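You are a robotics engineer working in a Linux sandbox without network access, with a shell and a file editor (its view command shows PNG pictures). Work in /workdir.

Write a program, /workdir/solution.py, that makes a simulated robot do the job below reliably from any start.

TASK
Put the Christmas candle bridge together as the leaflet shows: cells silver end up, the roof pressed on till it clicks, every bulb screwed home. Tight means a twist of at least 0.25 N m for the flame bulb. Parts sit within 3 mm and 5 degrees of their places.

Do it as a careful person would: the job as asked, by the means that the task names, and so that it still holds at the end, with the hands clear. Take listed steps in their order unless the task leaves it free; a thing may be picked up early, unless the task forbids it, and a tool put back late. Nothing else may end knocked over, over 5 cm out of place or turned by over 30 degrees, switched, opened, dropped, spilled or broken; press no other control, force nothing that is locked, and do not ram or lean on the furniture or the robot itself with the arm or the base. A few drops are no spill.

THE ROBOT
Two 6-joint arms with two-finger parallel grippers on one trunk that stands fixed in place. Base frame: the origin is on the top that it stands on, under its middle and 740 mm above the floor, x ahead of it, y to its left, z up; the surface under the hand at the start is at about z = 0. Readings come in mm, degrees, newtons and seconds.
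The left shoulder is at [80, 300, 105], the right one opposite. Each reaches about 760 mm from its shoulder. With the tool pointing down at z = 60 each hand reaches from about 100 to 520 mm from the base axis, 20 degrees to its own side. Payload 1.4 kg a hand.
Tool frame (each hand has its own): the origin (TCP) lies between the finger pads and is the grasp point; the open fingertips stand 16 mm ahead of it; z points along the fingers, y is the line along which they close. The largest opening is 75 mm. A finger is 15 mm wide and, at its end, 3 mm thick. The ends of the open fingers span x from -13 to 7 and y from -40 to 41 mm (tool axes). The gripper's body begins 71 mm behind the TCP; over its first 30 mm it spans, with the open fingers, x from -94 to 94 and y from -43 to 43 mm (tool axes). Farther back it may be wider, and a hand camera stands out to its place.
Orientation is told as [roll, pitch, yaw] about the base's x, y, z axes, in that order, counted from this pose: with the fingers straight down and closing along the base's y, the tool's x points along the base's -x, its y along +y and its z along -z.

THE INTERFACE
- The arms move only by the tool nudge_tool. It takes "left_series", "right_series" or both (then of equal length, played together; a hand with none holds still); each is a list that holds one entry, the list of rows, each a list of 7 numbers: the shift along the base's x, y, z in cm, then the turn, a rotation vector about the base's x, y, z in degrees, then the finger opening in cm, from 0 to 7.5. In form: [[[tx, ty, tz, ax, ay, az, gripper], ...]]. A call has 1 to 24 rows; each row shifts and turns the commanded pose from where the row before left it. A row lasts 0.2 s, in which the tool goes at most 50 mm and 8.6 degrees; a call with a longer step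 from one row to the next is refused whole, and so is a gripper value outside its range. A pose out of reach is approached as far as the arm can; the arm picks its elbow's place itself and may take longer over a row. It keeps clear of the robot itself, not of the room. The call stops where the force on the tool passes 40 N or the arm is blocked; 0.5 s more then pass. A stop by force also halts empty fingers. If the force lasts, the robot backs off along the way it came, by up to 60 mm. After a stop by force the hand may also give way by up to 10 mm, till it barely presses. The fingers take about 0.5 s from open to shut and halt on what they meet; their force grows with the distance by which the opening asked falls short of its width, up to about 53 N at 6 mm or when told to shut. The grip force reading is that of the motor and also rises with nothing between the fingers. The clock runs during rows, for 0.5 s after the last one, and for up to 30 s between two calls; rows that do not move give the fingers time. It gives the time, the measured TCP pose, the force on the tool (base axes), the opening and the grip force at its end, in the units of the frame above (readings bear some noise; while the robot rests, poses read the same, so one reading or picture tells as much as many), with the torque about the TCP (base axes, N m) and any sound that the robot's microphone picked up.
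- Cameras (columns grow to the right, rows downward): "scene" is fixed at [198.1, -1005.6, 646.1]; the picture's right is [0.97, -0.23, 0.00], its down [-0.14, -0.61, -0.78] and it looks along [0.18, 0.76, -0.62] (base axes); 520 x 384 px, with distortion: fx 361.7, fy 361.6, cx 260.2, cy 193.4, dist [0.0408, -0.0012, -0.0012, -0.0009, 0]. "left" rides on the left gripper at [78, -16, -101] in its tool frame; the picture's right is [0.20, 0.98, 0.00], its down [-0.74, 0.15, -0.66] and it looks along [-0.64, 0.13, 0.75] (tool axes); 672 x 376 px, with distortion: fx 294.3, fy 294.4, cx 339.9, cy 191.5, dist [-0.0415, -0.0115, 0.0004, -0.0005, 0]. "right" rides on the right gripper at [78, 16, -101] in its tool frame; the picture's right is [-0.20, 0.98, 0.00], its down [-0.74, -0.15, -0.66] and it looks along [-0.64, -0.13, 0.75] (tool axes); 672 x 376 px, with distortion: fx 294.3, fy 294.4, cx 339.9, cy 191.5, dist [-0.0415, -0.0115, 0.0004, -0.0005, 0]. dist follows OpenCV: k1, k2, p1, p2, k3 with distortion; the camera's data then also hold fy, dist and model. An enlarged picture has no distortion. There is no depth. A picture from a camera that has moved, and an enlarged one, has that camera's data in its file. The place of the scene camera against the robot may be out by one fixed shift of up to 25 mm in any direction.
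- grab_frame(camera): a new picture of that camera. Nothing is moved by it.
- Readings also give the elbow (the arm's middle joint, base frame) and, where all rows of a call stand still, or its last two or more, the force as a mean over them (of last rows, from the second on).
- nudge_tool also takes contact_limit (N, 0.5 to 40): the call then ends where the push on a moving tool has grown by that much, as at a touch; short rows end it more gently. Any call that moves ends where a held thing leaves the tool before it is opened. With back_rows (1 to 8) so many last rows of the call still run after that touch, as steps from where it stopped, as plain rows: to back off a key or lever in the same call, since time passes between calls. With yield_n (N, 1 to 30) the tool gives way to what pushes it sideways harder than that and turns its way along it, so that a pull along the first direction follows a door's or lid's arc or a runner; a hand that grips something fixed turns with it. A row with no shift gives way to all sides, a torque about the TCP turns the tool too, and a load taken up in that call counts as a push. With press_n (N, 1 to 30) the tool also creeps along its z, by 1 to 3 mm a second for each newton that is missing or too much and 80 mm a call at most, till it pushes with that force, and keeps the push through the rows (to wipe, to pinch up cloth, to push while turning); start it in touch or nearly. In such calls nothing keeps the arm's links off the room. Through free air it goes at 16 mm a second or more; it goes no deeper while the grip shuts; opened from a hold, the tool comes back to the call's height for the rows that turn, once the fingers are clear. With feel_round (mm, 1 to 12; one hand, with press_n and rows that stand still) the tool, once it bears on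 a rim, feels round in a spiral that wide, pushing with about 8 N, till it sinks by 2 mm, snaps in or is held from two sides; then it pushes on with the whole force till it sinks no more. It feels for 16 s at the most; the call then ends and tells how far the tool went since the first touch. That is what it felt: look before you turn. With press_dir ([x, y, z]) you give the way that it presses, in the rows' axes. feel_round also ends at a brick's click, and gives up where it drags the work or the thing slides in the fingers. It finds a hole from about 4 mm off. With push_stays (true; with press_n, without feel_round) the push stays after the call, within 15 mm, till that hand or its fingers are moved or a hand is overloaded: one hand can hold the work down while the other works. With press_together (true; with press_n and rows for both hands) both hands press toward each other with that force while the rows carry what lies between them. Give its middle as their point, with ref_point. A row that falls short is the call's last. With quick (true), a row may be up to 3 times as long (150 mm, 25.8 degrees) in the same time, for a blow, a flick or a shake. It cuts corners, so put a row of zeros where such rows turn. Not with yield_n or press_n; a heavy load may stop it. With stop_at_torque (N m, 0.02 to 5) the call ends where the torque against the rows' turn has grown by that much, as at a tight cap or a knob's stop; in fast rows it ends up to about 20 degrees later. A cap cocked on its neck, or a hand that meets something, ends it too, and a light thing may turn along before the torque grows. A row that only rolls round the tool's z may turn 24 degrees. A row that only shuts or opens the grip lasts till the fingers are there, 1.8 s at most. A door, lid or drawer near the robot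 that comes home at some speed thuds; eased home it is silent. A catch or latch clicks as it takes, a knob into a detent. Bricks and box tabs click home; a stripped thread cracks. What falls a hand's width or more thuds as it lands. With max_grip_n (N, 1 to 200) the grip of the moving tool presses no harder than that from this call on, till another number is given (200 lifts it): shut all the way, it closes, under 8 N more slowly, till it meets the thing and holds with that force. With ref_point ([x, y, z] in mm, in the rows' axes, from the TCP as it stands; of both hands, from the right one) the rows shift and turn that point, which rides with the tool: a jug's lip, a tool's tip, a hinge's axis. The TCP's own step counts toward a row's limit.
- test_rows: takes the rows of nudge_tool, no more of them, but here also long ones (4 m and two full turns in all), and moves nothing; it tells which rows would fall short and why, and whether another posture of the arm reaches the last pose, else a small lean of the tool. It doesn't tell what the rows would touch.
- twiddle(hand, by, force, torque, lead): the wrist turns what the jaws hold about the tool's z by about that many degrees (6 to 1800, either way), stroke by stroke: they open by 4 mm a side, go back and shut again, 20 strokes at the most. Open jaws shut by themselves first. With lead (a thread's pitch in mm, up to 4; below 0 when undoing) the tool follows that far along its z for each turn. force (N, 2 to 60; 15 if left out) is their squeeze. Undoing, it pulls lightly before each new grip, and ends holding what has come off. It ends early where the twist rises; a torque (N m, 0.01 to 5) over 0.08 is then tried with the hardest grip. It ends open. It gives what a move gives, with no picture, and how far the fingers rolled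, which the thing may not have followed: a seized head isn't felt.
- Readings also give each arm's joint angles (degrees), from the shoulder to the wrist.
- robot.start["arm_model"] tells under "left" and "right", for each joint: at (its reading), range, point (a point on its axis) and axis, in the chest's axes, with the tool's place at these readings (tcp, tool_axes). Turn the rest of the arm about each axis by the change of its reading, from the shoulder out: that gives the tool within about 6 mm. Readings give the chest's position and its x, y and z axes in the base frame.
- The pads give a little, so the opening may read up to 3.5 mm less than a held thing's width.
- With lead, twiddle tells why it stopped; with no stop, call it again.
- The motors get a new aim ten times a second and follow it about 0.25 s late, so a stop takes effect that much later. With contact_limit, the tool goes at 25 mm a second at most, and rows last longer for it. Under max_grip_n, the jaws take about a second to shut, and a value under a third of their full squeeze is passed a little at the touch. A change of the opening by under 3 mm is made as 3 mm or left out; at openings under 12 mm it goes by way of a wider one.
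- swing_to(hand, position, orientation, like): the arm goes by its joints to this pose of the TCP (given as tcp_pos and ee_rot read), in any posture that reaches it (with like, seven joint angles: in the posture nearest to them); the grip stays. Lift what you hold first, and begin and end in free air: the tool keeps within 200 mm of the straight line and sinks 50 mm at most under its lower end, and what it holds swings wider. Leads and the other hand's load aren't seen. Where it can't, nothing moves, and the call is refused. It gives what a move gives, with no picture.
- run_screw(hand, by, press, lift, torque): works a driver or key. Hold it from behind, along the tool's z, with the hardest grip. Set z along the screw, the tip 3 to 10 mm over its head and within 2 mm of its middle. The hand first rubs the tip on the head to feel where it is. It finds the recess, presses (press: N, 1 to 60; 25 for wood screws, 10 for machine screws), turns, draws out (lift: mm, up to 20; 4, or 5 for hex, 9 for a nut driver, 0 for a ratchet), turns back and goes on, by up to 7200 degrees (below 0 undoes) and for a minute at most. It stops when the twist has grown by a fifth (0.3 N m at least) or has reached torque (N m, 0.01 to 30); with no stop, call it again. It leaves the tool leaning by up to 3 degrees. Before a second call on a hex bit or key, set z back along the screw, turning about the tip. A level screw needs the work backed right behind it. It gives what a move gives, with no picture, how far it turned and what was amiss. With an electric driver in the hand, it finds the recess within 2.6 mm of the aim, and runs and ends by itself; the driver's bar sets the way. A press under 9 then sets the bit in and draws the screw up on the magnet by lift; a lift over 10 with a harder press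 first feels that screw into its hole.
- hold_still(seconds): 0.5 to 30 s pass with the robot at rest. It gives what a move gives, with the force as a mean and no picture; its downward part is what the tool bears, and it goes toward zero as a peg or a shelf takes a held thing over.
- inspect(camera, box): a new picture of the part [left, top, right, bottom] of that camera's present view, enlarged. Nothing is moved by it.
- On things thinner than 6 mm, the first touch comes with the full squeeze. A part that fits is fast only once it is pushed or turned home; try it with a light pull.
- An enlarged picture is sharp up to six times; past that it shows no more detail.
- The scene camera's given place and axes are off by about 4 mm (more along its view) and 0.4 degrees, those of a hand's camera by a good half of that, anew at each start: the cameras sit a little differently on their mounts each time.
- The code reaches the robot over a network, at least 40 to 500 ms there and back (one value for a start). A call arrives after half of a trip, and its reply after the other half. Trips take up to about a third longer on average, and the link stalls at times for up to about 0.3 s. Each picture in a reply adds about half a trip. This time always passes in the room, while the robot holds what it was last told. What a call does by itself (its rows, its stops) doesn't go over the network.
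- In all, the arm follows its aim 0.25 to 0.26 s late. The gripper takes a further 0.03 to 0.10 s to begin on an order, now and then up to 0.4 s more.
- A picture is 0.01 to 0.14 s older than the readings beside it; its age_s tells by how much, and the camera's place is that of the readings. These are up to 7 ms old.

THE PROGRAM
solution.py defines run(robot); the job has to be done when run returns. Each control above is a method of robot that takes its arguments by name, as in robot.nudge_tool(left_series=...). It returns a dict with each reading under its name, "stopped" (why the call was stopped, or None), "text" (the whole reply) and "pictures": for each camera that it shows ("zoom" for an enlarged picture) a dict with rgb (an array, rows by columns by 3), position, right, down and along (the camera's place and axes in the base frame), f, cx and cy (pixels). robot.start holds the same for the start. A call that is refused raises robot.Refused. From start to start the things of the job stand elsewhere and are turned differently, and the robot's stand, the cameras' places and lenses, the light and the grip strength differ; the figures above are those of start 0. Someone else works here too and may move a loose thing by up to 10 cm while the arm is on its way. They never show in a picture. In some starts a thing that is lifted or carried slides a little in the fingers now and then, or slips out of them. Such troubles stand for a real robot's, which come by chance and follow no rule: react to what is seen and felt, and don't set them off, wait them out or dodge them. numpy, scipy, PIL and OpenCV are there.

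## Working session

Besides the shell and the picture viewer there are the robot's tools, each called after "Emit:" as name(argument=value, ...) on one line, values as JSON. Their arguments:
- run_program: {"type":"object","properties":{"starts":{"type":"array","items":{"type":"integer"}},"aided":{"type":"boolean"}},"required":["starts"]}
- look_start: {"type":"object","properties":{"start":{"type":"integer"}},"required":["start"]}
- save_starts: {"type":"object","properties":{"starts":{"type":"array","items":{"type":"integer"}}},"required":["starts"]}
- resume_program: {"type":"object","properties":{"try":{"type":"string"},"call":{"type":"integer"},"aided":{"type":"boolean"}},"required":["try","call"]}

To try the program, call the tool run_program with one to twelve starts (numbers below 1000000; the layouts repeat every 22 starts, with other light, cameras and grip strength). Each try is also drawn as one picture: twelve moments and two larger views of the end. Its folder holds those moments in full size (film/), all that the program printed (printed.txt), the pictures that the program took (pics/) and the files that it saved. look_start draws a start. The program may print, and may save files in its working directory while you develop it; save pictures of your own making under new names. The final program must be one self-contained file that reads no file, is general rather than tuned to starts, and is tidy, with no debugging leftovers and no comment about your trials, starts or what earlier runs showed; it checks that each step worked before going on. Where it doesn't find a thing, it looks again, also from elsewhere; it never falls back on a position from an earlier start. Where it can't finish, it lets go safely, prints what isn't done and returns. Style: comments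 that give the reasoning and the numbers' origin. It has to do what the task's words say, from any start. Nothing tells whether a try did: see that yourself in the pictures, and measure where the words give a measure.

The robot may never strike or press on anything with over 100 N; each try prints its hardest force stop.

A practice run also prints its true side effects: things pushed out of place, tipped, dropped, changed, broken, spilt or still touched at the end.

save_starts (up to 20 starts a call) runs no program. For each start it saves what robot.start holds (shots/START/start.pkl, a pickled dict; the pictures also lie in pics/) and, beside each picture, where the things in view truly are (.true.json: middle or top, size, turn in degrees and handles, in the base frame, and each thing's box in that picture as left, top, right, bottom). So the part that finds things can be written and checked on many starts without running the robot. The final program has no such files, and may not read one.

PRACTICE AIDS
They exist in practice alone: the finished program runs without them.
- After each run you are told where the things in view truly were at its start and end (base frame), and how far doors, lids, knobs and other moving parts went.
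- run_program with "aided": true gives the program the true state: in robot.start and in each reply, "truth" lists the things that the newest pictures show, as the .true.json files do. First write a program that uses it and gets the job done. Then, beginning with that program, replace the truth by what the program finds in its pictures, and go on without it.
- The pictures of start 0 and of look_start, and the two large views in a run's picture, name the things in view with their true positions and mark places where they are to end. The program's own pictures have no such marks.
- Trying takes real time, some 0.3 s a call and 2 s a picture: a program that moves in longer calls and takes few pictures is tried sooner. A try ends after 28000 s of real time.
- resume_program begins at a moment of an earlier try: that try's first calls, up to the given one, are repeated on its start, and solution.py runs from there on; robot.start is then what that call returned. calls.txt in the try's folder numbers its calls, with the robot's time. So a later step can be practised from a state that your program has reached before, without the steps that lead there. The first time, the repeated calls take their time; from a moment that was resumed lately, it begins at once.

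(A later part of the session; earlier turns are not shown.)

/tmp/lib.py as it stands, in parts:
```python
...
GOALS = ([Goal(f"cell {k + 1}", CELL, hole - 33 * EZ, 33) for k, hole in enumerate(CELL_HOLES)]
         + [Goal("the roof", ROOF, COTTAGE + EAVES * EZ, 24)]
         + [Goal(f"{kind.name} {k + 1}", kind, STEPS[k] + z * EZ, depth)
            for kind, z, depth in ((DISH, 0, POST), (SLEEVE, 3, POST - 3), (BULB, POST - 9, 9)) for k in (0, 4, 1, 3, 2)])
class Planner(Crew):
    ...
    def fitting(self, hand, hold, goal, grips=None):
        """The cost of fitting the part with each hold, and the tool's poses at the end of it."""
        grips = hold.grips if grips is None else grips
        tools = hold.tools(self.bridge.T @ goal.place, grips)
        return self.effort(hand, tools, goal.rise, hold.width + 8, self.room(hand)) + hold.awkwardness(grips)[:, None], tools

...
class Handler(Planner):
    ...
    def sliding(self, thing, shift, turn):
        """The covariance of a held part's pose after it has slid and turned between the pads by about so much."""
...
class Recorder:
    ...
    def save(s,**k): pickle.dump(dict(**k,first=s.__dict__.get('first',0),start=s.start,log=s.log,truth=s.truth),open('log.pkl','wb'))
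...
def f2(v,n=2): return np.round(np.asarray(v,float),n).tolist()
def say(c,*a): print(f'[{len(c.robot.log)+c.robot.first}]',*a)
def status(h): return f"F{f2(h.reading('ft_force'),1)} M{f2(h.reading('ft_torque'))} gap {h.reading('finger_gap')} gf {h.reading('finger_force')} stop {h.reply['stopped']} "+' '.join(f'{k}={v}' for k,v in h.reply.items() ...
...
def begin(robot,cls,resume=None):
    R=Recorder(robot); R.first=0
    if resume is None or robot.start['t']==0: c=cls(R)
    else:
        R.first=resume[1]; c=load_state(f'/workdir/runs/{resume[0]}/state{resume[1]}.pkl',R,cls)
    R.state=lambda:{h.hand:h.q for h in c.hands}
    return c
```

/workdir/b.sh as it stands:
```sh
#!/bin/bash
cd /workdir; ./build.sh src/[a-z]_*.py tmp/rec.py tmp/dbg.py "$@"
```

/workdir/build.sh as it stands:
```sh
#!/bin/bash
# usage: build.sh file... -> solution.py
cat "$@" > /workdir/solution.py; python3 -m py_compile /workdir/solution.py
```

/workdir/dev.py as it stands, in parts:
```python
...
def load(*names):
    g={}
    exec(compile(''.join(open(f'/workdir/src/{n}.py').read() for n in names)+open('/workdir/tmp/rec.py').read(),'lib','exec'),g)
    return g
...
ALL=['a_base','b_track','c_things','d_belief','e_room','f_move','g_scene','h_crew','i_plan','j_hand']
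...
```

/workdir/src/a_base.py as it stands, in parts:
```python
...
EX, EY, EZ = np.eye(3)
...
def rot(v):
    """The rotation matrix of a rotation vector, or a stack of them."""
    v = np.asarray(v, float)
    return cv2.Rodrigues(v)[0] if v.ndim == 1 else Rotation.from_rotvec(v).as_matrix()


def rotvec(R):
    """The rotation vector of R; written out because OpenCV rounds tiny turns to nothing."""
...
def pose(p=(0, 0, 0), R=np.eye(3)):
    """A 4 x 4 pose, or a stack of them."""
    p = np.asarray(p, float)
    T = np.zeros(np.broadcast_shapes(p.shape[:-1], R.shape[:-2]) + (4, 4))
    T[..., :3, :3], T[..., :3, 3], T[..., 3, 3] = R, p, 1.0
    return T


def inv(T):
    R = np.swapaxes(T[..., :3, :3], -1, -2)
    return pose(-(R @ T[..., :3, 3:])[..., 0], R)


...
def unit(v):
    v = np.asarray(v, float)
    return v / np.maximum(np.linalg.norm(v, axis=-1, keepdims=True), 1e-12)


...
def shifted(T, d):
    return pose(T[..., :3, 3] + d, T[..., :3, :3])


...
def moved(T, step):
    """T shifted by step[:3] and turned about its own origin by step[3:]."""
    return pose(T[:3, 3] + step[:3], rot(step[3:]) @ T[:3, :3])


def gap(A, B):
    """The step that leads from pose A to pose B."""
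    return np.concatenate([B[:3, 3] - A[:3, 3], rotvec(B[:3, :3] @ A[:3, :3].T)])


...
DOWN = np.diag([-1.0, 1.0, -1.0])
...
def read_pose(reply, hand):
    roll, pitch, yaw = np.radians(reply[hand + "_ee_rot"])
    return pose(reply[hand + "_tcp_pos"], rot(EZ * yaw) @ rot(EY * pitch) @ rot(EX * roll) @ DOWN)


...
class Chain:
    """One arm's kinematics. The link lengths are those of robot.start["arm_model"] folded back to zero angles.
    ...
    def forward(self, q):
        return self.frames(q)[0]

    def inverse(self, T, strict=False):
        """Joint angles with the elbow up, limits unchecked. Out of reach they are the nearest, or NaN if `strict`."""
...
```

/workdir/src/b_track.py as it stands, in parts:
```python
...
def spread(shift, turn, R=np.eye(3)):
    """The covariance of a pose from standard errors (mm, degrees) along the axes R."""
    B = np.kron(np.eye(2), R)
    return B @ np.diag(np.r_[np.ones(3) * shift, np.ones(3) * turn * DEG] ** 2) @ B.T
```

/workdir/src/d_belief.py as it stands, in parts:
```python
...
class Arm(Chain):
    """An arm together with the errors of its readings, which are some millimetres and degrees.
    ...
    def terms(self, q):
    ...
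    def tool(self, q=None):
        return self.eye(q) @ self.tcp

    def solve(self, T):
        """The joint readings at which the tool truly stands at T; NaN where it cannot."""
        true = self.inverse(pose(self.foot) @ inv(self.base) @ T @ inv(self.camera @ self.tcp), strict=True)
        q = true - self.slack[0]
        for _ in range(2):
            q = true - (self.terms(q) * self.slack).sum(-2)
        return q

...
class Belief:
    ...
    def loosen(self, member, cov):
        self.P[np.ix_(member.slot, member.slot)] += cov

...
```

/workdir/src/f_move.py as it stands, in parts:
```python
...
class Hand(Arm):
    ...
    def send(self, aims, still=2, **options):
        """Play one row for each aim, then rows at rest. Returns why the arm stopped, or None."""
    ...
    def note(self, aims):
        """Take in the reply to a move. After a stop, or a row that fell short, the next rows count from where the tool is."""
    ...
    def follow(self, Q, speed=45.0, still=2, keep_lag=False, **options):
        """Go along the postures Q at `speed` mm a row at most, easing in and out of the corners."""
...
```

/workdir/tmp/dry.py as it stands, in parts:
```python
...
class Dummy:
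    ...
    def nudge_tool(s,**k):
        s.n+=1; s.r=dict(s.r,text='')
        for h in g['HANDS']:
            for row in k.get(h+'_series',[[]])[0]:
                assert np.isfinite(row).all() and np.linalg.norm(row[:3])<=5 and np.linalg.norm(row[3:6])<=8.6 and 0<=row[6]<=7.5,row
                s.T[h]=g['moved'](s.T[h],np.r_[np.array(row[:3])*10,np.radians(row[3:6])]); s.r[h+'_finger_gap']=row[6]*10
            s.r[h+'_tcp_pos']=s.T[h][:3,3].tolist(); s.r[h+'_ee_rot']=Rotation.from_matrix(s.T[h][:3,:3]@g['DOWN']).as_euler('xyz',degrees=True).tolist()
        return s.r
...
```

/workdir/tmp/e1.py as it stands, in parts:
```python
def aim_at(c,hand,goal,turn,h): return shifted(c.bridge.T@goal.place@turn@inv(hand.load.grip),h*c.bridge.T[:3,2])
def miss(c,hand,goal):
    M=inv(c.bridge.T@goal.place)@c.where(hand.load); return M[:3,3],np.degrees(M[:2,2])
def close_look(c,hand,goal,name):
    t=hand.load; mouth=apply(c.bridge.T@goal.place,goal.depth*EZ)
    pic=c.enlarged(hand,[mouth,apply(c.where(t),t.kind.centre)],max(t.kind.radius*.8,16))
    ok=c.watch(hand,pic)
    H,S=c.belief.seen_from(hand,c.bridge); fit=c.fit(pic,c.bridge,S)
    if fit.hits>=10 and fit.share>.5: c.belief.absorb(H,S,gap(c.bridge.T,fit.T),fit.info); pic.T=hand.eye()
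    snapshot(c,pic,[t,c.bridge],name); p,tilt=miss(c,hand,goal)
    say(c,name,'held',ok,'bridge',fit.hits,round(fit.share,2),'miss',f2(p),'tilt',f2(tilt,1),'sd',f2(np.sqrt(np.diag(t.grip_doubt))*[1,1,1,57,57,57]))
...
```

View /workdir/tmp/a.png

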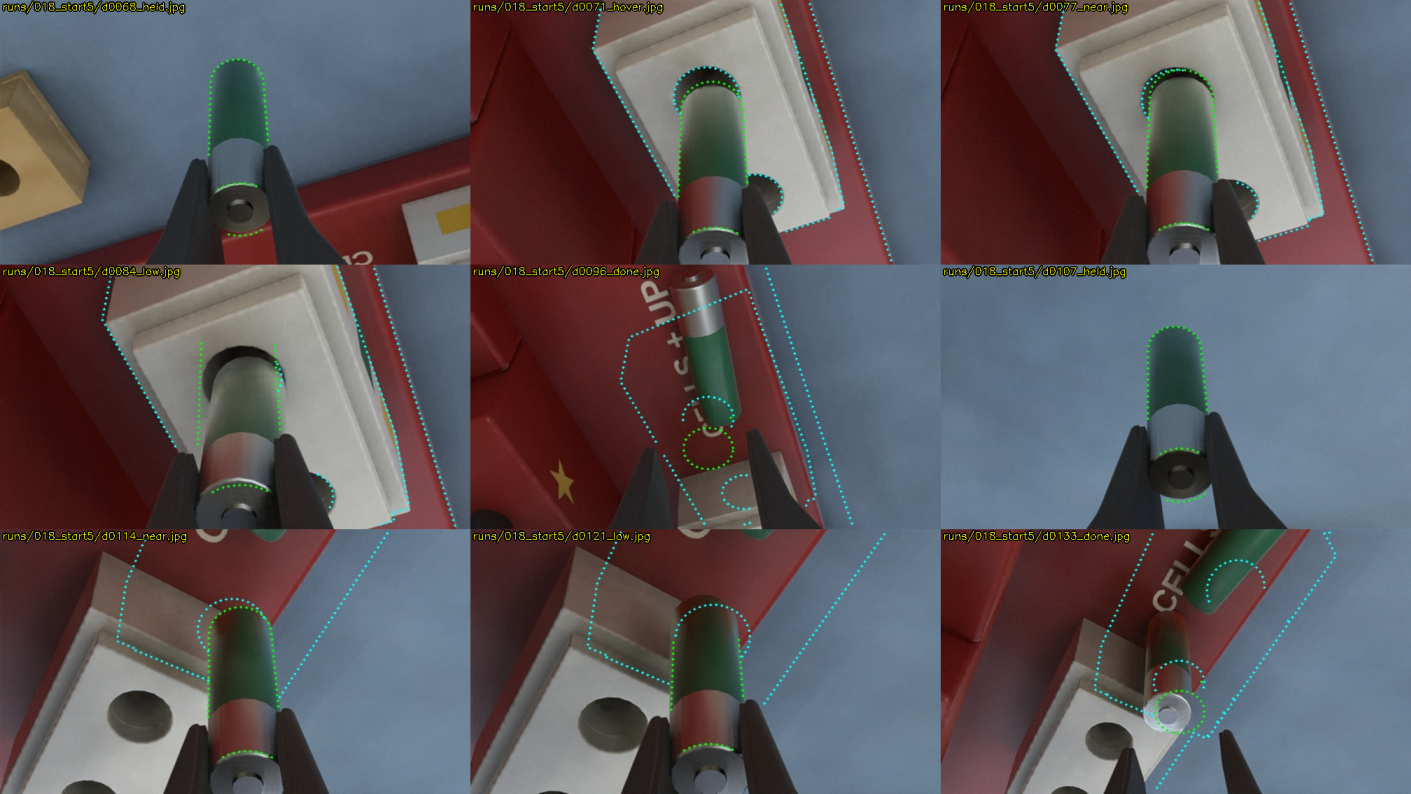

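```bash
cd /workdir && cat > tmp/j1.py <<'E'
from dev import *
g=load(*ALL); globals().update(g)
def trace(run,hand,lo,hi):
    D=pickle.load(open(f'runs/{run}/log.pkl','rb')); ch=Chain(D['start'],hand); aim=read_pose(D['start'],hand); first=D.get('first',0); last=None
    for i,(n,k,r,_) in enumerate(D['log']):
        if n!='nudge_tool' or hand+'_series' not in k: continue
        rows=np.array(k[hand+'_series'][0]); a0=ch.inverse(aim)
        for row in rows: aim=moved(aim,np.r_[row[:3]*10,np.radians(row[3:6])])
        now=read_pose(r,hand); q=ch.inverse(now); a=ch.inverse(aim)
        if r['stopped'] or 'out of reach' in r['text']: aim=now
        if lo<=i+1+first<=hi: print(i+1+first,len(rows),'daim',np.degrees(a-a0),'dq',np.degrees(q-last),'lag',np.degrees(a-q),'tcp lag',gap(now,aim)[:3])
        last=q
    print(np.degrees(q))
if __name__=='__main__': trace(sys.argv[1],sys.argv[2],int(sys.argv[3]),int(sys.argv[4]))
E
./py tmp/j1.py 018_start5 right 68 83; ./py tmp/j1.py 018_start5 right 108 127;  ./py tmp/j1.py 018_start12 right 94 112; cat tmp/fric.py | head -40
```

```text
69 17 daim [ 13.99  19.79 -23.21   5.56  -6.23 -75.27] dq [ 13.75  19.33 -23.18   5.54  -6.28 -75.43] lag [ 0.02  0.36 -0.29  0.38 -0.53 -0.31] tcp lag [-0.56  1.44 -0.58]
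72 3 daim [-0.44 -0.97  2.19 -3.71 -0.45  1.14] dq [-0.37 -0.48  1.8  -2.91 -0.47  0.34] lag [-0.06 -0.13  0.1  -0.42 -0.52  0.48] tcp lag [0.5  1.68 0.05]
74 3 daim [ 0.14 -0.14  0.28  1.23  0.69 -1.15] dq [ 0.21 -0.52  0.77  0.11  0.02 -0.04] lag [-0.12  0.24 -0.4   0.7   0.15 -0.63] tcp lag [-0.32 -1.49  0.65]
76 3 daim [ 0.05  0.43 -0.51  0.16  0.46 -0.23] dq [ 0.06  0.12 -0.06  0.02  0.29 -0.16] lag [-0.13  0.55 -0.85  0.84  0.31 -0.7 ] tcp lag [ 1.3  -1.49  1.27]
78 3 daim [-0.64 -0.61  0.   -1.51 -1.76 -0.41] dq [-0.69 -0.14 -0.55 -0.52 -0.96 -0.68] lag [-0.08  0.08 -0.3  -0.15 -0.49 -0.43] tcp lag [1.86 1.55 0.9 ]
80 3 daim [ 0.52 -0.35  0.66  0.98 -0.04  1.41] dq [ 0.3  -0.4   0.68  0.14 -0.09  0.54] lag [ 0.13  0.13 -0.32  0.69 -0.44  0.44] tcp lag [-2.37  1.44  0.63]
82 3 daim [ 0.01  0.43  1.   -2.21  1.17 -1.2 ] dq [-0.01  0.16  0.54 -0.31  0.23 -0.17] lag [ 0.15  0.4   0.13 -1.2   0.5  -0.59] tcp lag [ 4.95  0.81 -2.17]
83 3 daim [ 0.02  0.25  0.98 -1.48 -0.12 -0.08] dq [ 0.11  0.03  0.81 -0.29  1.53 -0.21] lag [ 0.07  0.62  0.31 -2.39 -1.15 -0.46] tcp lag [ 7.35  6.42 -4.46]
[  25.9     3.49  104.91   70.53   82.73 -103.86]
108 14 daim [-52.34  18.26 -21.53   8.69  -1.16 -41.65] dq [-52.58  18.29 -21.34   8.51  -0.98 -41.51] lag [ 0.18  0.5  -0.49  0.33 -0.15 -0.25] tcp lag [ 0.36  1.77 -0.35]
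111 3 daim [ 0.62  0.16  1.46 -3.12  1.26  1.28] dq [ 0.8   0.21  1.33 -2.55  0.6   0.49] lag [-0.    0.45 -0.35 -0.25  0.51  0.54] tcp lag [ 2.76 -0.41 -0.36]
113 3 daim [-0.53 -0.52  0.23  1.19  0.    0.05] dq [-0.57 -0.34  0.25  0.56  0.02  0.38] lag [ 0.04  0.27 -0.37  0.38  0.49  0.21] tcp lag [ 0.52 -1.19  0.52]
115 3 daim [ 0.48  0.21 -0.09 -1.31 -0.13 -1.22] dq [ 0.52  0.04  0.13 -1.03  0.08 -0.69] lag [-0.    0.44 -0.59  0.11  0.28 -0.32] tcp lag [2.56 0.42 0.66]
117 3 daim [-0.43  0.13 -0.15  1.22 -1.    1.23] dq [-0.56  0.24 -0.46  1.01 -0.52  0.48] lag [ 0.12  0.33 -0.28  0.31 -0.2   0.43] tcp lag [-0.82  0.92 -0.49]
119 3 daim [ 0.5  -0.42  1.5  -2.45  1.15 -0.98] dq [ 0.53 -0.15  1.45 -2.    0.45 -0.12] lag [ 0.1   0.05 -0.23 -0.13  0.49 -0.43] tcp lag [2.14 0.13 1.06]
120 3 daim [-0.17  0.3   0.68 -0.68 -0.24 -0.2 ] dq [ 0.01  0.18  0.63 -0.69  0.02 -0.2 ] lag [-0.08  0.17 -0.18 -0.12  0.23 -0.43] tcp lag [ 1.91 -0.2   0.11]
122 4 daim [ 1.11 -1.01  2.68 -2.95  1.9   2.2 ] dq [ 0.77 -1.12  2.79 -2.84  1.63  1.09] lag [ 0.25  0.29 -0.29 -0.23  0.49  0.68] tcp lag [1.8  0.69 0.26]
123 4 daim [ 0.17  0.81  1.84 -2.28 -0.42  0.2 ] dq [ 0.17  0.94  1.54 -2.17 -0.12  0.35] lag [ 0.25  0.16  0.01 -0.34  0.19  0.53] tcp lag [ 0.58  1.09 -0.67]
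124 3 daim [-0.29  0.11  1.19 -1.14 -0.75 -1.34] dq [ 0.03  0.04  1.36 -1.32 -0.21 -0.47] lag [-0.06  0.23 -0.16 -0.15 -0.35 -0.34] tcp lag [ 1.06  1.4  -0.5 ]
125 3 daim [-0.19  0.16  0.45 -0.69  1.15  1.18] dq [-0.46 -0.06  0.61 -0.8   0.16  0.15] lag [ 0.2   0.45 -0.33 -0.04  0.65  0.68] tcp lag [ 1.48 -0.28 -0.37]
127 3 daim [-2.04  0.55 -0.83  2.05 -4.04 -3.13] dq [-1.9   0.64 -0.76  1.63 -2.93 -2.1 ] lag [ 0.06  0.36 -0.4   0.38 -0.46 -0.35] tcp lag [-0.31  1.8  -0.19]
[  25.9     3.49  104.91   70.53   82.73 -103.86]
95 24 daim [ 49.89  50.15 -53.53   2.41  -6.5  -70.94] dq [ 50.08  49.98 -53.7    2.88  -7.03 -69.96] lag [-0.07 -0.03  0.22 -0.35  0.5  -0.6 ] tcp lag [ 2.12 -1.14 -0.58]
98 3 daim [ 0.81 -0.54  2.45 -2.84  0.58  1.46] dq [ 0.63 -0.16  2.09 -2.45  0.77  0.34] lag [ 0.11 -0.41  0.58 -0.74  0.31  0.51] tcp lag [ 0.3   0.33 -0.03]
100 3 daim [ 0.   -0.21  0.27 -0.18 -1.17  0.06] dq [ 0.1  -0.02  0.01 -0.02 -0.26  0.2 ] lag [ 0.01 -0.61  0.84 -0.89 -0.59  0.37] tcp lag [-1.3   1.55 -0.35]
102 3 daim [-0.17 -0.07  0.12 -0.12  1.29 -1.16] dq [-0.26 -0.01 -0.    0.04  0.26 -0.27] lag [ 0.11 -0.67  0.96 -1.05  0.45 -0.51] tcp lag [ 1.09 -0.22 -0.07]
104 3 daim [ 0.26  0.45  1.16 -1.2   0.15  0.99] dq [ 0.24 -0.11  2.05 -1.85  0.22  0.13] lag [ 0.13 -0.1   0.07 -0.4   0.38  0.34] tcp lag [0.98 0.78 0.36]
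105 3 daim [ 0.08  0.48 -0.3  -0.2  -1.17  0.28] dq [ 0.18  0.09 -0.16 -0.16 -0.17  0.29] lag [ 0.03  0.29 -0.07 -0.44 -0.63  0.33] tcp lag [ 0.01  3.   -1.77]
107 3 daim [ 0.12  0.24  1.76 -1.82  1.25 -1.06] dq [-0.03  0.21  1.46 -1.51  0.12 -0.14] lag [ 0.18  0.32  0.23 -0.74  0.51 -0.59] tcp lag [ 2.26  1.14 -2.75]
108 4 daim [ 0.11  0.19  2.27 -2.44  0.13 -0.08] dq [ 0.12  0.5   1.95 -2.15  0.1  -0.3 ] lag [ 0.17  0.01  0.55 -1.03  0.54 -0.37] tcp lag [ 1.99  0.86 -2.29]
109 3 daim [-0.35 -0.41  1.31 -1.4  -1.14  1.3 ] dq [-0.12 -0.26  1.57 -1.76 -0.22  0.41] lag [-0.05 -0.14  0.29 -0.67 -0.38  0.52] tcp lag [ 0.22  1.64 -0.72]
110 3 daim [-0.17  0.48  0.33 -0.32  1.13  0.04] dq [-0.25  0.05  0.5  -0.4   0.14  0.14] lag [ 0.02  0.29  0.11 -0.58  0.61  0.42] tcp lag [ 2.09  0.01 -2.06]
112 4 daim [-0.95 -3.47  4.07 -3.92 -2.85 -1.92] dq [-0.7  -2.78  3.64 -3.33 -1.5  -0.88] lag [-0.23 -0.39  0.54 -1.18 -0.74 -0.62] tcp lag [ 1.91  2.11 -0.29]
[ 40.5   18.51  86.56  66.87  87.42 -41.98]

import pickle
def run(robot):
    st={'r':robot.start}; ch={h:Chain(robot.start,h) for h in HANDS}; log=[]
    cmd={h:read_pose(robot.start,h) for h in HANDS}
    def play(paths,g,still,tag=''):
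        R={}
        for h,Ts in paths.items():
            Ts=[cmd[h]]+Ts
            R[h]=[[*(gap(A,B)[0]/10),*np.degrees(gap(A,B)[1]),g] for A,B in zip(Ts,Ts[1:])]
            cmd[h]=Ts[-1]
        n=max(map(len,R.values()))+still
        for h in R: R[h]+=[[0,0,0,0,0,0,g]]*(n-len(R[h]))
        for i in range(0,n,24):
            st['r']=robot.nudge_tool(**{h+'_series':[R[h][i:i+24]] for h in R})
            if st['r']['stopped']: print('STOP',st['r']['stopped'])
        log.append(dict(tag=tag,cmd=dict(cmd),r={k:v for k,v in st['r'].items() if k!='pictures'}))
    def jpath(h,q1):
        q0=ch[h].inverse(cmd[h])
        for n in range(1,200):
            Ts=[ch[h].forward(q0+(q1-q0)*s) for s in np.linspace(0,1,n+1)]
            if all(norm(gap(A,B)[0])<48 and norm(gap(A,B)[1])<8.4*DEG for A,B in zip(Ts,Ts[1:])): return Ts[1:]
    P={}
    for h in HANDS:
        T=cmd[h]; q=joints(st['r'],h); out=rot(EZ*ch[h].sign*q[0])
        P[h]=[pose(T[:3,3]+[0,0,12*i],rot(out@-EY*3.2*i*DEG)@T[:3,:3]) for i in range(1,11)]
    play(P,7.5,0)
    step=np.radians([.12,.12,.15,.4,.4,.4])
    for k,Q in enumerate(([-30,10,85,65,90,0],[-50,35,50,50,70,60],[-70,-15,105,80,105,-60])):
        q=np.radians(Q)
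        play({h:jpath(h,q) for h in HANDS},2,3,'arrive')
        play({h:[] for h in HANDS},2,5,'wait')
        for s in [1]*10+[-1]*20+[1]*14:
            q=q+s*step
            play({h:[ch[h].forward(q)] for h in HANDS},2,1,f'step{k}')
    pickle.dump(dict(log=log,start={k:v for k,v in robot.start.items() if k!='pictures'}),open('log.pkl','wb'))
```

```bash
cd /workdir && cat > tmp/j2.py <<'E'
from dev import *
from scipy.optimize import least_squares
g=load(*ALL); globals().update(g)
def data(run,hand,hi=999):
    D=pickle.load(open(f'runs/{run}/log.pkl','rb')); ch=Arm(D['start'],hand); aim=read_pose(D['start'],hand); out=[]; A=[aim]
    for i,(n,k,r,_) in enumerate(D['log'][:hi]):
        if n!='nudge_tool' or hand+'_series' not in k: continue
        rows=np.array(k[hand+'_series'][0])
        for row in rows: aim=moved(aim,np.r_[row[:3]*10,np.radians(row[3:6])]); A.append(aim)
        if r['stopped'] or 'out of reach' in r['text']: break
        if np.abs(rows[-2:,:6]).max()<1e-9 and np.abs(rows[:,:6]).max()>0 and abs(r[hand+'_ft_force'][2])<4: out.append((len(A)-1,ch.inverse(read_pose(r,hand)),i+1))
    return ch,np.array(A),out,read_pose(D['start'],hand)
def model(ch,A,out,x):
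    Q=ch.inverse(pose(A[:,:3,3]+x[:3],A[:,:3,:3]@rot(np.radians(x[3:6])))); S=np.radians(x[6:12]); q=Q[0].copy(); res=[]; k=0
    for i,a in enumerate(Q):
        a=a+np.radians(ch.terms(a)[3]*np.r_[0,x[12:15],0,0])
        q=np.clip(q,a-S,a+S)
        if k<len(out) and out[k][0]==i: res.append(out[k][1]-q); q=out[k][1]; k+=1
    return np.degrees(res)
if __name__=='__main__':
  for run,hand,hi in (('018_start5','right',81),('018_start12','right',999),('015_start3','left',999),('015_start9','right',999)):
    ch,A,out,T0=data(run,hand,hi)
    x=least_squares(lambda x:np.r_[model(ch,A,out,x).ravel(),.01*x],np.r_[np.zeros(6),.1,.2,.05,.55,.5,.5,0,0,0],diff_step=None).x
    R=model(ch,A,out,x); print(run,len(out),'off',x[:6],'stick',x[6:12],'sag',x[12:],'\n  rms',R.std(0),'start',T0[:3,3],np.degrees(rotvec((T0[:3,:3]@rot(np.radians(x[3:6])))@DOWN.T)),T0[:3,3]+x[:3])
    E=np.array([gap(ch.forward(o[1]-np.radians(r)),ch.forward(o[1]))*[1,1,1,57.3,57.3,57.3] for o,r in zip(out,R)]); print('  cart',E.std(0))
    if run=='018_start12': print(np.c_[[o[2] for o in out],R,E][-24:])
E
./py tmp/j2.py
```

```text
018_start5 25 off [ 0.06 -0.15  0.25  0.15  0.01 -0.04] stick [0.01 0.09 0.06 0.34 0.52 0.36] sag [-0.    0.03 -0.12] 
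  rms [0.18 0.15 0.22 0.22 0.14 0.26] start [ 399.7 -294.9  130.7] [ 0.84 -0.5  -0.76] [ 399.76 -295.05  130.95]
  cart [0.65 0.78 0.68 0.13 0.14 0.16]
018_start12 39 off [ 0.01  0.08  1.28 -0.    0.04  0.07] stick [0.1  0.14 0.13 0.4  0.45 0.49] sag [0.01 0.01 0.11] 
  rms [0.14 0.17 0.25 0.22 0.19 0.18] start [ 399.4 -297.1  130.6] [ 0.3  -0.36 -0.57] [ 399.41 -297.02  131.88]
  cart [0.65 0.64 0.73 0.17 0.17 0.12]
[[ 69.     0.01  -0.07  -0.01  -0.14   0.08   0.05   0.56   0.23   0.41   0.07  -0.21  -0.05]
 [ 71.    -0.02   0.01  -0.2    0.2    0.01   0.     0.11  -0.11   0.83  -0.02   0.    -0.03]
 [ 72.     0.01  -0.02  -0.16   0.16   0.     0.1   -0.08   0.07   0.84   0.02  -0.01  -0.09]
 [ 74.     0.06  -0.05  -0.16   0.03  -0.03   0.1    0.14   0.75   0.93   0.13  -0.12  -0.04]
 [ 75.     0.02   0.    -0.11   0.01  -0.03   0.11   0.2    0.47   0.45   0.09  -0.06  -0.1 ]
 [ 76.    -0.01  -0.14   0.11  -0.23  -0.17   0.17   0.02   0.65   0.19   0.29  -0.09  -0.17]
 [ 77.     0.05  -0.07  -0.04  -0.02   0.03   0.19  -0.02   0.38   0.53   0.06  -0.11  -0.14]
 [ 79.     0.09  -0.11  -0.12   0.11   0.12   0.11  -0.02   0.32   1.21  -0.01  -0.17  -0.03]
 [ 84.    -0.03  -0.11   0.06  -0.04  -0.03   0.    -0.03  -0.14   0.31   0.07  -0.05  -0.03]
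 [ 87.     0.15  -0.11   0.1    0.16   0.12  -0.09  -1.12   0.1   -0.15  -0.1    0.18   0.23]
 [ 90.    -0.41   0.12  -0.06  -0.03  -0.15  -0.35   0.13  -0.73   0.04   0.13   0.04  -0.05]
 [ 93.    -0.01   0.02   0.07  -0.03  -0.17   0.05  -0.05   0.53  -0.31   0.18   0.02  -0.05]
 [ 95.    -0.04   0.02  -0.01  -0.02  -0.08   0.02   0.08   0.09  -0.12   0.07   0.05  -0.05]
 [ 98.    -0.02   0.12  -0.12  -0.02   0.11  -0.11   0.81   0.04  -0.18  -0.08  -0.09   0.07]
 [100.     0.07   0.32  -0.38   0.13   0.12   0.04   0.71   0.78  -0.24  -0.14  -0.02   0.02]
 [102.    -0.22   0.38  -0.5    0.29  -0.02  -0.07   1.51  -0.46  -0.09  -0.1    0.14  -0.15]
 [104.    -0.05  -0.11   0.37  -0.35   0.04   0.07   0.15  -0.4   -0.94   0.03  -0.1   -0.12]
 [105.     0.05  -0.28   0.25  -0.16   0.16   0.08  -0.23  -0.33   0.63   0.02  -0.24  -0.04]
 [107.    -0.1   -0.3    0.2   -0.01  -0.08   0.    -0.4   -0.85   0.87   0.13  -0.02  -0.1 ]
 [108.    -0.09   0.03  -0.14   0.28  -0.12  -0.21  -0.15  -0.59   0.43  -0.04   0.19   0.13]
 [109.    -0.05  -0.11   0.12  -0.07  -0.09  -0.12  -0.02  -0.2    0.12   0.11  -0.     0.07]
 [110.    -0.13  -0.25   0.29  -0.16  -0.19  -0.01  -0.29  -0.62   0.15   0.22   0.04  -0.1 ]
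 [112.     0.13   0.16  -0.15   0.43   0.27   0.04  -0.89  -0.74  -0.18  -0.48   0.16   0.05]
 [117.    -0.29  -0.04   0.2   -0.36  -0.08  -0.38   1.75  -0.87  -0.63   0.16  -0.15   0.1 ]]
015_start3 29 off [0.15 0.75 0.5  0.07 0.09 0.04] stick [0.01 0.14 0.09 0.48 0.63 0.33] sag [-0.    0.05 -0.22] 
  rms [0.14 0.28 0.49 0.32 0.14 0.23] start [183.7 526.4 132.7] [-0.28  0.68  0.46] [183.85 527.15 133.2 ]
  cart [0.84 0.68 1.03 0.19 0.22 0.14]
015_start9 10 off [ 0.28  0.96 -0.84  0.04  0.07 -0.08] stick [0.06 0.09 0.02 0.55 0.52 0.29] sag [ 0.   -0.02  0.18] 
  rms [0.21 0.27 0.25 0.22 0.19 0.22] start [ 399.8 -298.3  130.7] [ 0.06 -0.33 -0.22] [ 400.08 -297.34  129.86]
  cart [1.06 0.79 0.87 0.12 0.16 0.11]
```

```bash
cd /workdir
cat > tmp/m3.py <<'E'
def press(c,hand,force,feel=None,rows=3,**o):
    T=hand.tool(); q=hand.solve(np.array([T,shifted(T,-20*c.bridge.T[:3,2])])); d=unit(np.diff(hand.forward(q)[:,:3,3],axis=0)[0])
    if feel: o['feel_round']=feel
    t0=hand.reply['t']; hand.reply=c.robot.nudge_tool(**{hand.hand+'_series':[[[0]*6+[hand.opening/10]]*rows]},press_n=force,press_dir=d.tolist(),**o)
    hand.note([]); hand.aim=read_pose(hand.reply,hand.hand); say(c,'press',round(hand.reply['t']-t0,1),'s',hand.reply['text'][:330].replace('\n',' '))
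def line(c,hand,T,speed=30,**o): return hand.follow(hand.line(hand.tool(),T),speed,**o)
def run(robot):
    c=begin(robot,Handler,('018_start5',81)); hand=c.hands[1]; goal=GOALS[0]; t=hand.load
    try:
        cost,tools=c.fitting(hand,t.hold,goal,inv(t.grip)[None]); turn=t.hold.turns[cost[0].argmin()]
        for off,feel,force in (((2,0),4,8),((0,-2.5),4,5),((-1.5,1.5),3,8),((0,0),3,8)):
            line(c,hand,shifted(aim_at(c,hand,goal,turn,goal.depth+3),(*off,0))); say(c,'off',off,f2(miss(c,hand,goal)[0]))
            press(c,hand,force,feel); say(c,f2(miss(c,hand,goal)[0]),status(hand)); b=c.bridge.T; t.grip_doubt=t.grip_doubt+c.sliding(t,.5,1); c.belief.loosen(c.bridge,spread((1,1,0),(0,0,.3))); close_look(c,hand,goal,'in'); say(c,'bridge moved',f2(gap(b,c.bridge.T)[:3]))
            a=hand.aim; hand.send([shifted(a,EZ*.01)]); say(c,'  rebased?',f2(gap(a,read_pose(hand.reply,hand.hand))[:3]),status(hand))
            line(c,hand,shifted(hand.tool(),(goal.depth+8-miss(c,hand,goal)[0][2])*EZ)); say(c,'  lag',f2(gap(hand.aim,read_pose(hand.reply,hand.hand))[:3])); close_look(c,hand,goal,'up')
    except Exception: traceback.print_exc()
    c.robot.save()
E
./b.sh tmp/e1.py tmp/m3.py; sed -n 78,84p runs/018_start5/calls.txt | cut -c1-200
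```

```text
78 155.6 s nudge_tool
79 155.7 s inspect
80 157.1 s nudge_tool
81 157.2 s inspect
82 158.6 s nudge_tool
83 160.0 s nudge_tool
84 160.2 s inspect
```

Emit:
resume_program(try="018_start5", call=81, aided=true)

```text
start 5: the program ran to its end; ended at 250 s after 24 calls; force stops 0; side effects: cb cell2 is still touched; picture: runs/019_start5/film.png
truly, at the start (base frame, mm): drip dish middle [299.0, 280.0, 6.0], turned -161.0 degrees; candle sleeve middle [565.0, 71.0, 31.0], turned -169.0 degrees; drip dish middle [76.0, 112.0, 6.0], turned -167.0 degrees; drip dish middle [465.0, 284.0, 6.0], turned -132.0 degrees; candle sleeve middle [375.0, 37.0, 43.0], turned -52.0 degrees; drip dish middle [570.0, 40.0, 6.0], turned -117.0 degrees; candle sleeve middle [375.0, 316.0, 31.0], turned 56.0 degrees; drip dish middle [223.0, 56.0, 6.0], turned -65.0 degrees; candle sleeve middle [229.0, 114.0, 31.0], turned 30.0 degrees; green cell middle [128.0, -111.0, 25.0], turned -48.0 degrees; green cell middle [246.0, -271.0, 25.0], turned -98.0 degrees; flame bulb middle [182.0, -379.0, 10.0], turned 45.0 degrees; flame bulb middle [377.0, -682.0, 10.0], turned -23.0 degrees; flame bulb middle [388.0, -741.0, 10.0], turned -162.0 degrees; flame bulb middle [319.0, -449.0, 10.0], turned 155.0 degrees; flame bulb middle [458.0, -700.0, 10.0], turned -51.0 degrees
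truly, at the end (base frame, mm): drip dish middle [299.0, 280.0, 6.0], turned -161.0 degrees; candle sleeve middle [565.0, 71.0, 31.0], turned -169.0 degrees; drip dish middle [76.0, 112.0, 6.0], turned -167.0 degrees; candle sleeve middle [281.0, -26.0, 31.0], turned -70.0 degrees; drip dish middle [465.0, 284.0, 6.0], turned -132.0 degrees; candle sleeve middle [375.0, 37.0, 43.0], turned -52.0 degrees; drip dish middle [570.0, 40.0, 6.0], turned -117.0 degrees; candle sleeve middle [375.0, 316.0, 31.0], turned 56.0 degrees; drip dish middle [223.0, 56.0, 6.0], turned -65.0 degrees; candle sleeve middle [229.0, 114.0, 31.0], turned 30.0 degrees; green cell middle [128.0, -111.0, 25.0], turned -48.0 degrees; green cell middle [346.0, -233.0, 80.0], turned -8.0 degrees; flame bulb middle [182.0, -379.0, 10.0], turned 45.0 degrees; flame bulb middle [377.0, -682.0, 10.0], turned -23.0 degrees; flame bulb middle [388.0, -741.0, 10.0], turned -162.0 degrees; flame bulb middle [319.0, -449.0, 10.0], turned 155.0 degrees
.7, 0.0] left_mean force: [0.08, -0.12, 0.0] left_ft_torque: [-0.01, 0.0, 0.02] left_finger_gap: 0.0 left_finger_force: 42.7 left_joint angles: [-74.9, -0.2, 0.0, 80.3, 80.4, 90.7, -0.2] left_elbow: [65.0, 318.0, 368.9] right_tcp_
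[89] [-9.47, -9.61, 33.41] F[-2.1, -1.7, 4.3] M[0.02, 0.04, 0.04] gap 12.8 gf 23.2 stop None 
[90] in held True bridge 151 0.57 miss [-8.53, -9.88, 33.78] tilt [-0.2, 1.3] sd [0.38, 0.12, 0.8, 0.19, 0.28, 0.03]
[90] bridge moved [-0.63, 0.87, -0.0]
[91]   rebased? [0.0, 0.5, -0.1] F[-2.7, -0.6, 5.9] M[0.02, 0.01, 0.04] gap 12.8 gf 22.2 stop None 
[92]   lag [-2.58, 1.8, -4.18]
[93] up held True bridge 200 0.65 miss [-14.48, -8.5, 38.14] tilt [1.2, 1.0] sd [0.35, 0.09, 0.75, 0.14, 0.25, 0.03]
[94] off (-1.5, 1.5) [-6.9, 1.64, 34.07]
[95] press 17.3 s t: 222.6 left_tcp_pos: [133.1, 579.3, 228.8] left_ee_rot: [0.7, -19.5, 74.7] left_ft_force: [0.7, 0.2, -0.3] left_mean force: [0.06, -0.08, 0.08] left_ft_torque: [-0.02, -0.03, 0.0] left_finger_gap: 0.0 left_finger_force: 42.1 left_joint angles: [-74.9, -0.2, 0.0, 80.3, 80.4, 90.7, -0.2] left_elbow: [65.0, 318.0, 368.9] right_tc
[95] [-6.21, 1.3, 33.64] F[0.1, 1.6, 12.1] M[-0.04, 0.13, 0.02] gap 12.8 gf 22.6 stop None 
[96] in held True bridge 275 0.87 miss [-5.63, 2.54, 33.94] tilt [2.3, -0.9] sd [0.38, 0.11, 0.77, 0.19, 0.31, 0.03]
[96] bridge moved [-0.84, -1.6, 0.0]
[97]   rebased? [0.1, 0.0, 0.0] F[0.4, 0.9, 11.3] M[-0.02, 0.13, 0.01] gap 12.8 gf 23.1 stop None 
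[98]   lag [4.29, 0.94, -4.32]
[99] up held False bridge 255 0.78 miss [-2.85, 2.64, 37.26] tilt [1.8, -1.0] sd [0.38, 0.11, 0.77, 0.19, 0.31, 0.03]
[100] off (0, 0) [1.47, 0.28, 33.13]
[101] press 19.7 s t: 246.6 left_tcp_pos: [133.1, 579.4, 228.8] left_ee_rot: [0.8, -19.5, 74.7] left_ft_force: [0.1, -0.6, 0.7] left_mean force: [0.06, -0.02, 0.03] left_ft_torque: [-0.05, -0.03, 0.02] left_finger_gap: 0.0 left_finger_force: 42.5 left_joint angles: [-74.9, -0.2, 0.0, 80.3, 80.4, 90.7, -0.2] left_elbow: [65.0, 318.0, 368.9] right_t
[101] [2.41, -0.66, -0.53] F[-3.3, 3.2, 8.2] M[-0.01, 0.16, 0.03] gap 13.0 gf 23.4 stop None 
[102] in held False bridge 253 0.85 miss [1.1, -0.12, -0.75] tilt [-0.4, -1.6] sd [0.97, 0.32, 0.92, 0.35, 1.04, 0.06]
[102] bridge moved [0.84, -0.81, -0.0]
[103]   rebased? [0.0, 0.0, 0.0] F[-3.3, 2.4, 6.6] M[-0.01, 0.15, 0.03] gap 13.0 gf 23.2 stop None 
[104]   lag [5.64, -6.09, -4.48]
[105] up held True bridge 243 0.69 miss [6.11, -9.54, 37.1] tilt [-1.1, 1.7] sd [0.37, 0.12, 0.8, 0.22, 0.31, 0.04]
```

```bash
cd /workdir; cat > tmp/tx.py <<'E'
import pickle,sys,re
D=pickle.load(open(f'runs/{sys.argv[1]}/log.pkl','rb'))
for i,(n,k,r,_) in enumerate(D['log']):
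    ex=[l for l in r['text'].split('\n') if not re.match(r'(t|left_[a-z_ ]+|right_[a-z_ ]+|chest [a-z]+):',l)]
    ks=[x for x in r if not re.match(r'left_|right_|chest|text|pictures|truth|t$|stopped',x)]
    if n not in('inspect','grab_frame') and (len(sys.argv)>2 or any(x not in ('left_series','right_series','max_grip_n') for x in k) or r['stopped'] or len(ex)>0): print(i+1+D.get('first',0),n,r['t'],{a:b for a,b in k.items() if 'series' not in a},r['stopped'],ex,{x:r[x] for x in ks})
E
./py tmp/tx.py 019_start5 | cut -c1-600; head -12 runs/019_start5/printed.txt | cut -c1-170; ./py tmp/j1.py 019_start5 right 0 200 | cut -c1-220
```

```text
82 nudge_tool 158.6 {} None ["right joints allow a turn about the tool's z of: [190.0, -50.0]"] {"right joints allow a turn about the tool's z of": [190.0, -50.0]}
83 nudge_tool 178.9 {'press_n': 8, 'press_dir': [-0.012284983057983688, 0.0027188978705044863, -0.9999208402596851], 'feel_round': 4} None ["right joints allow a turn about the tool's z of: [190.0, -50.0]", 'the right tool went since the first touch: [0.1, -0.4, -1.2]'] {"right joints allow a turn about the tool's z of": [190.0, -50.0], 'the right tool went since the first touch': [0.1, -0.4, -1.2]}
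85 nudge_tool 180.5 {} None ["right joints allow a turn about the tool's z of: [190.0, -50.0]"] {"right joints allow a turn about the tool's z of": [190.0, -50.0]}
86 nudge_tool 182.2 {} None ["right joints allow a turn about the tool's z of: [190.0, -50.0]"] {"right joints allow a turn about the tool's z of": [190.0, -50.0]}
88 nudge_tool 183.7 {} None ["right joints allow a turn about the tool's z of: [190.0, -50.0]"] {"right joints allow a turn about the tool's z of": [190.0, -50.0]}
89 nudge_tool 201.0 {'press_n': 5, 'press_dir': [-0.012517023407310902, 0.0022513057791269642, -0.99991912460324], 'feel_round': 4} None ["right joints allow a turn about the tool's z of: [190.0, -50.0]", 'the right tool went since the first touch: [-0.7, 0.2, 0.0]'] {"right joints allow a turn about the tool's z of": [190.0, -50.0], 'the right tool went since the first touch': [-0.7, 0.2, 0.0]}
91 nudge_tool 202.5 {} None ["right joints allow a turn about the tool's z of: [190.0, -50.0]"] {"right joints allow a turn about the tool's z of": [190.0, -50.0]}
92 nudge_tool 203.8 {} None ["right joints allow a turn about the tool's z of: [190.0, -50.0]"] {"right joints allow a turn about the tool's z of": [190.0, -50.0]}
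94 nudge_tool 205.3 {} None ["right joints allow a turn about the tool's z of: [190.0, -50.0]"] {"right joints allow a turn about the tool's z of": [190.0, -50.0]}
95 nudge_tool 222.6 {'press_n': 8, 'press_dir': [-0.014767961710917099, 0.0014369973678357, -0.9998899151133936], 'feel_round': 3} None ["right joints allow a turn about the tool's z of: [190.0, -50.0]", 'the right tool went since the first touch: [0.8, -0.4, -0.1]'] {"right joints allow a turn about the tool's z of": [190.0, -50.0], 'the right tool went since the first touch': [0.8, -0.4, -0.1]}
97 nudge_tool 224.1 {} None ["right joints allow a turn about the tool's z of: [190.0, -50.0]"] {"right joints allow a turn about the tool's z of": [190.0, -50.0]}
98 nudge_tool 225.4 {} None ["right joints allow a turn about the tool's z of: [190.0, -50.0]"] {"right joints allow a turn about the tool's z of": [190.0, -50.0]}
100 nudge_tool 226.9 {} None ["right joints allow a turn about the tool's z of: [190.0, -50.0]"] {"right joints allow a turn about the tool's z of": [190.0, -50.0]}
101 nudge_tool 246.6 {'press_n': 8, 'press_dir': [-0.014067737471567828, 0.0017368481508343216, -0.9998995360139596], 'feel_round': 3} None ["right joints allow a turn about the tool's z of: [190.0, -50.0]", 'the right tool went since the first touch: [0.6, -0.3, -0.7]'] {"right joints allow a turn about the tool's z of": [190.0, -50.0], 'the right tool went since the first touch': [0.6, -0.3, -0.7]}
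103 nudge_tool 248.1 {} None ["right joints allow a turn about the tool's z of: [190.0, -50.0]"] {"right joints allow a turn about the tool's z of": [190.0, -50.0]}
104 nudge_tool 249.8 {} None ["right joints allow a turn about the tool's z of: [190.0, -50.0]"] {"right joints allow a turn about the tool's z of": [190.0, -50.0]}
[82] off (2, 0) [0.12, -1.91, 34.83]
[83] press 20.3 s t: 178.9 left_tcp_pos: [133.1, 579.1, 228.8] left_ee_rot: [0.7, -19.4, 74.8] left_ft_force: [-0.3, -0.2, 0.0] left_mean force: [0.04, -0.1, 0.03] left_f
[83] [-0.88, -2.69, -1.22] F[1.0, 2.5, 9.6] M[0.06, 0.02, -0.03] gap 12.8 gf 23.2 stop None 
[84] in held False bridge 226 0.74 miss [0.26, -1.07, -0.82] tilt [-1.2, -1.3] sd [0.97, 0.32, 0.9, 0.32, 1.04, 0.05]
[84] bridge moved [-0.62, -1.55, -0.0]
[85]   rebased? [-0.2, 0.3, 0.0] F[1.9, 1.8, 10.6] M[0.07, 0.04, 0.0] gap 12.8 gf 22.9 stop None 
[86]   lag [-6.47, -5.35, -6.23]
[87] up held True bridge 179 0.6 miss [-10.66, -9.49, 36.16] tilt [0.8, 1.2] sd [0.36, 0.11, 0.78, 0.18, 0.28, 0.03]
[88] off (0, -2.5) [-9.77, -9.69, 33.81]
[89] press 17.3 s t: 201.0 left_tcp_pos: [133.1, 579.2, 228.8] left_ee_rot: [0.7, -19.4, 74.7] left_ft_force: [0.4, -0.7, 0.0] left_mean force: [0.08, -0.12, 0.0] left_ft
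[89] [-9.47, -9.61, 33.41] F[-2.1, -1.7, 4.3] M[0.02, 0.04, 0.04] gap 12.8 gf 23.2 stop None 
[90] in held True bridge 151 0.57 miss [-8.53, -9.88, 33.78] tilt [-0.2, 1.3] sd [0.38, 0.12, 0.8, 0.19, 0.28, 0.03]Traceback (most recent call last):
  File "/workdir/tmp/j1.py", line 14, in <module>
    if __name__=='__main__': trace(sys.argv[1],sys.argv[2],int(sys.argv[3]),int(sys.argv[4]))
                             ~~~~~^^^^^^^^^^^^^^^^^^^^^^^^^^^^^^^^^^^^^^^^^^^^^^^^^^^^^^^^^^^
  File "/workdir/tmp/j1.py", line 11, in trace
    if lo<=i+1+first<=hi: print(i+1+first,len(rows),'daim',np.degrees(a-a0),'dq',np.degrees(q-last),'lag',np.degrees(a-q),'tcp lag',gap(now,aim)[:3])
                                                                                            ~^~~~~
TypeError: unsupported operand type(s) for -: 'float' and 'NoneType'
```

```bash
cd /workdir; cat > tmp/m4.py <<'E'
import pickle
def run(robot):
    log=[]; 
    def call(tag,rows,still=2,**o):
        rows=[[*r,0,0,0,7.5] for r in rows]+[[0]*6+[7.5]]*still
        r=robot.nudge_tool(left_series=[rows],right_series=[rows],**o); log.append((tag,rows,{k:v for k,v in r.items() if k!='pictures'}))
    call('go',[[-1,0,0]]*5)
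    for i in range(12): call('tiny',[[0,0,.001]])
    for i in range(8): call('zero',[])
    for i in range(14): call('updown',[[0,0,.5],[0,0,0],[0,0,-.5]])
    for i in range(14): call('updownslow',[[0,0,.5],[0,0,0]]+[[0,0,-.1]]*5)
    for i in range(14): call('limit',[[0,0,.5],[0,0,0],[0,0,-.5]],contact_limit=15)
    for i in range(14): call('yield',[[0,0,.5],[0,0,0],[0,0,-.5]],yield_n=15)
    for i in range(14): call('taper',[[0,0,.5],[0,0,0],[0,0,-.4],[0,0,-.08],[0,0,-.016],[0,0,-.004]])
    for i in range(14): call('down1',[[0,0,-.1]])
    for i in range(8): call('press',[],1,press_n=1)
    pickle.dump(log,open('log.pkl','wb'))
E
./build.sh tmp/m4.py
```

```text
(no output)
```

Emit:
run_program(starts=[0], aided=true)

```text
start 0: the program ran to its end; ended at 190 s after 113 calls; force stops 0; side effects: none; picture: runs/020_start0/film.png
truly, at the start (base frame, mm): drip dish middle [259.0, 197.0, 6.0], turned 6.0 degrees; candle sleeve middle [231.0, 22.0, 31.0], turned -140.0 degrees; drip dish middle [602.0, 72.0, 6.0], turned -150.0 degrees; candle sleeve middle [349.0, 116.0, 31.0], turned 28.0 degrees; drip dish middle [277.0, 119.0, 6.0], turned -6.0 degrees; candle sleeve middle [289.0, 69.0, 31.0], turned 10.0 degrees; drip dish middle [178.0, -178.0, 6.0], turned 67.0 degrees; candle sleeve middle [210.0, 101.0, 31.0], turned 149.0 degrees; drip dish middle [484.0, -174.0, 6.0], turned -148.0 degrees; candle sleeve middle [218.0, -77.0, 31.0], turned -45.0 degrees; green cell middle [472.0, -322.0, 25.0], turned 45.0 degrees; green cell middle [200.0, -475.0, 25.0], turned -53.0 degrees; flame bulb middle [349.0, -586.0, 10.0], turned 82.0 degrees; flame bulb middle [312.0, -457.0, 10.0], turned -82.0 degrees; flame bulb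 middle [171.0, -389.0, 10.0], turned -153.0 degrees; flame bulb middle [220.0, -535.0, 10.0], turned -28.0 degrees
truly, at the end (base frame, mm): drip dish middle [259.0, 197.0, 6.0], turned 6.0 degrees; candle sleeve middle [231.0, 22.0, 31.0], turned -140.0 degrees; drip dish middle [602.0, 72.0, 6.0], turned -150.0 degrees; candle sleeve middle [349.0, 116.0, 31.0], turned 28.0 degrees; drip dish middle [277.0, 119.0, 6.0], turned -6.0 degrees; candle sleeve middle [289.0, 69.0, 31.0], turned 10.0 degrees; drip dish middle [178.0, -178.0, 6.0], turned 67.0 degrees; candle sleeve middle [210.0, 101.0, 31.0], turned 149.0 degrees; drip dish middle [484.0, -174.0, 6.0], turned -148.0 degrees; candle sleeve middle [218.0, -77.0, 31.0], turned -45.0 degrees; green cell middle [472.0, -322.0, 25.0], turned 45.0 degrees; green cell middle [200.0, -475.0, 25.0], turned -53.0 degrees; flame bulb middle [349.0, -586.0, 10.0], turned 82.0 degrees; flame bulb middle [312.0, -457.0, 10.0], turned -82.0 degrees; flame bulb middle [171.0, -389.0, 10.0], turned -153.0 degrees; flame bulb middle [220.0, -535.0, 10.0], turned -28.0 degrees
```

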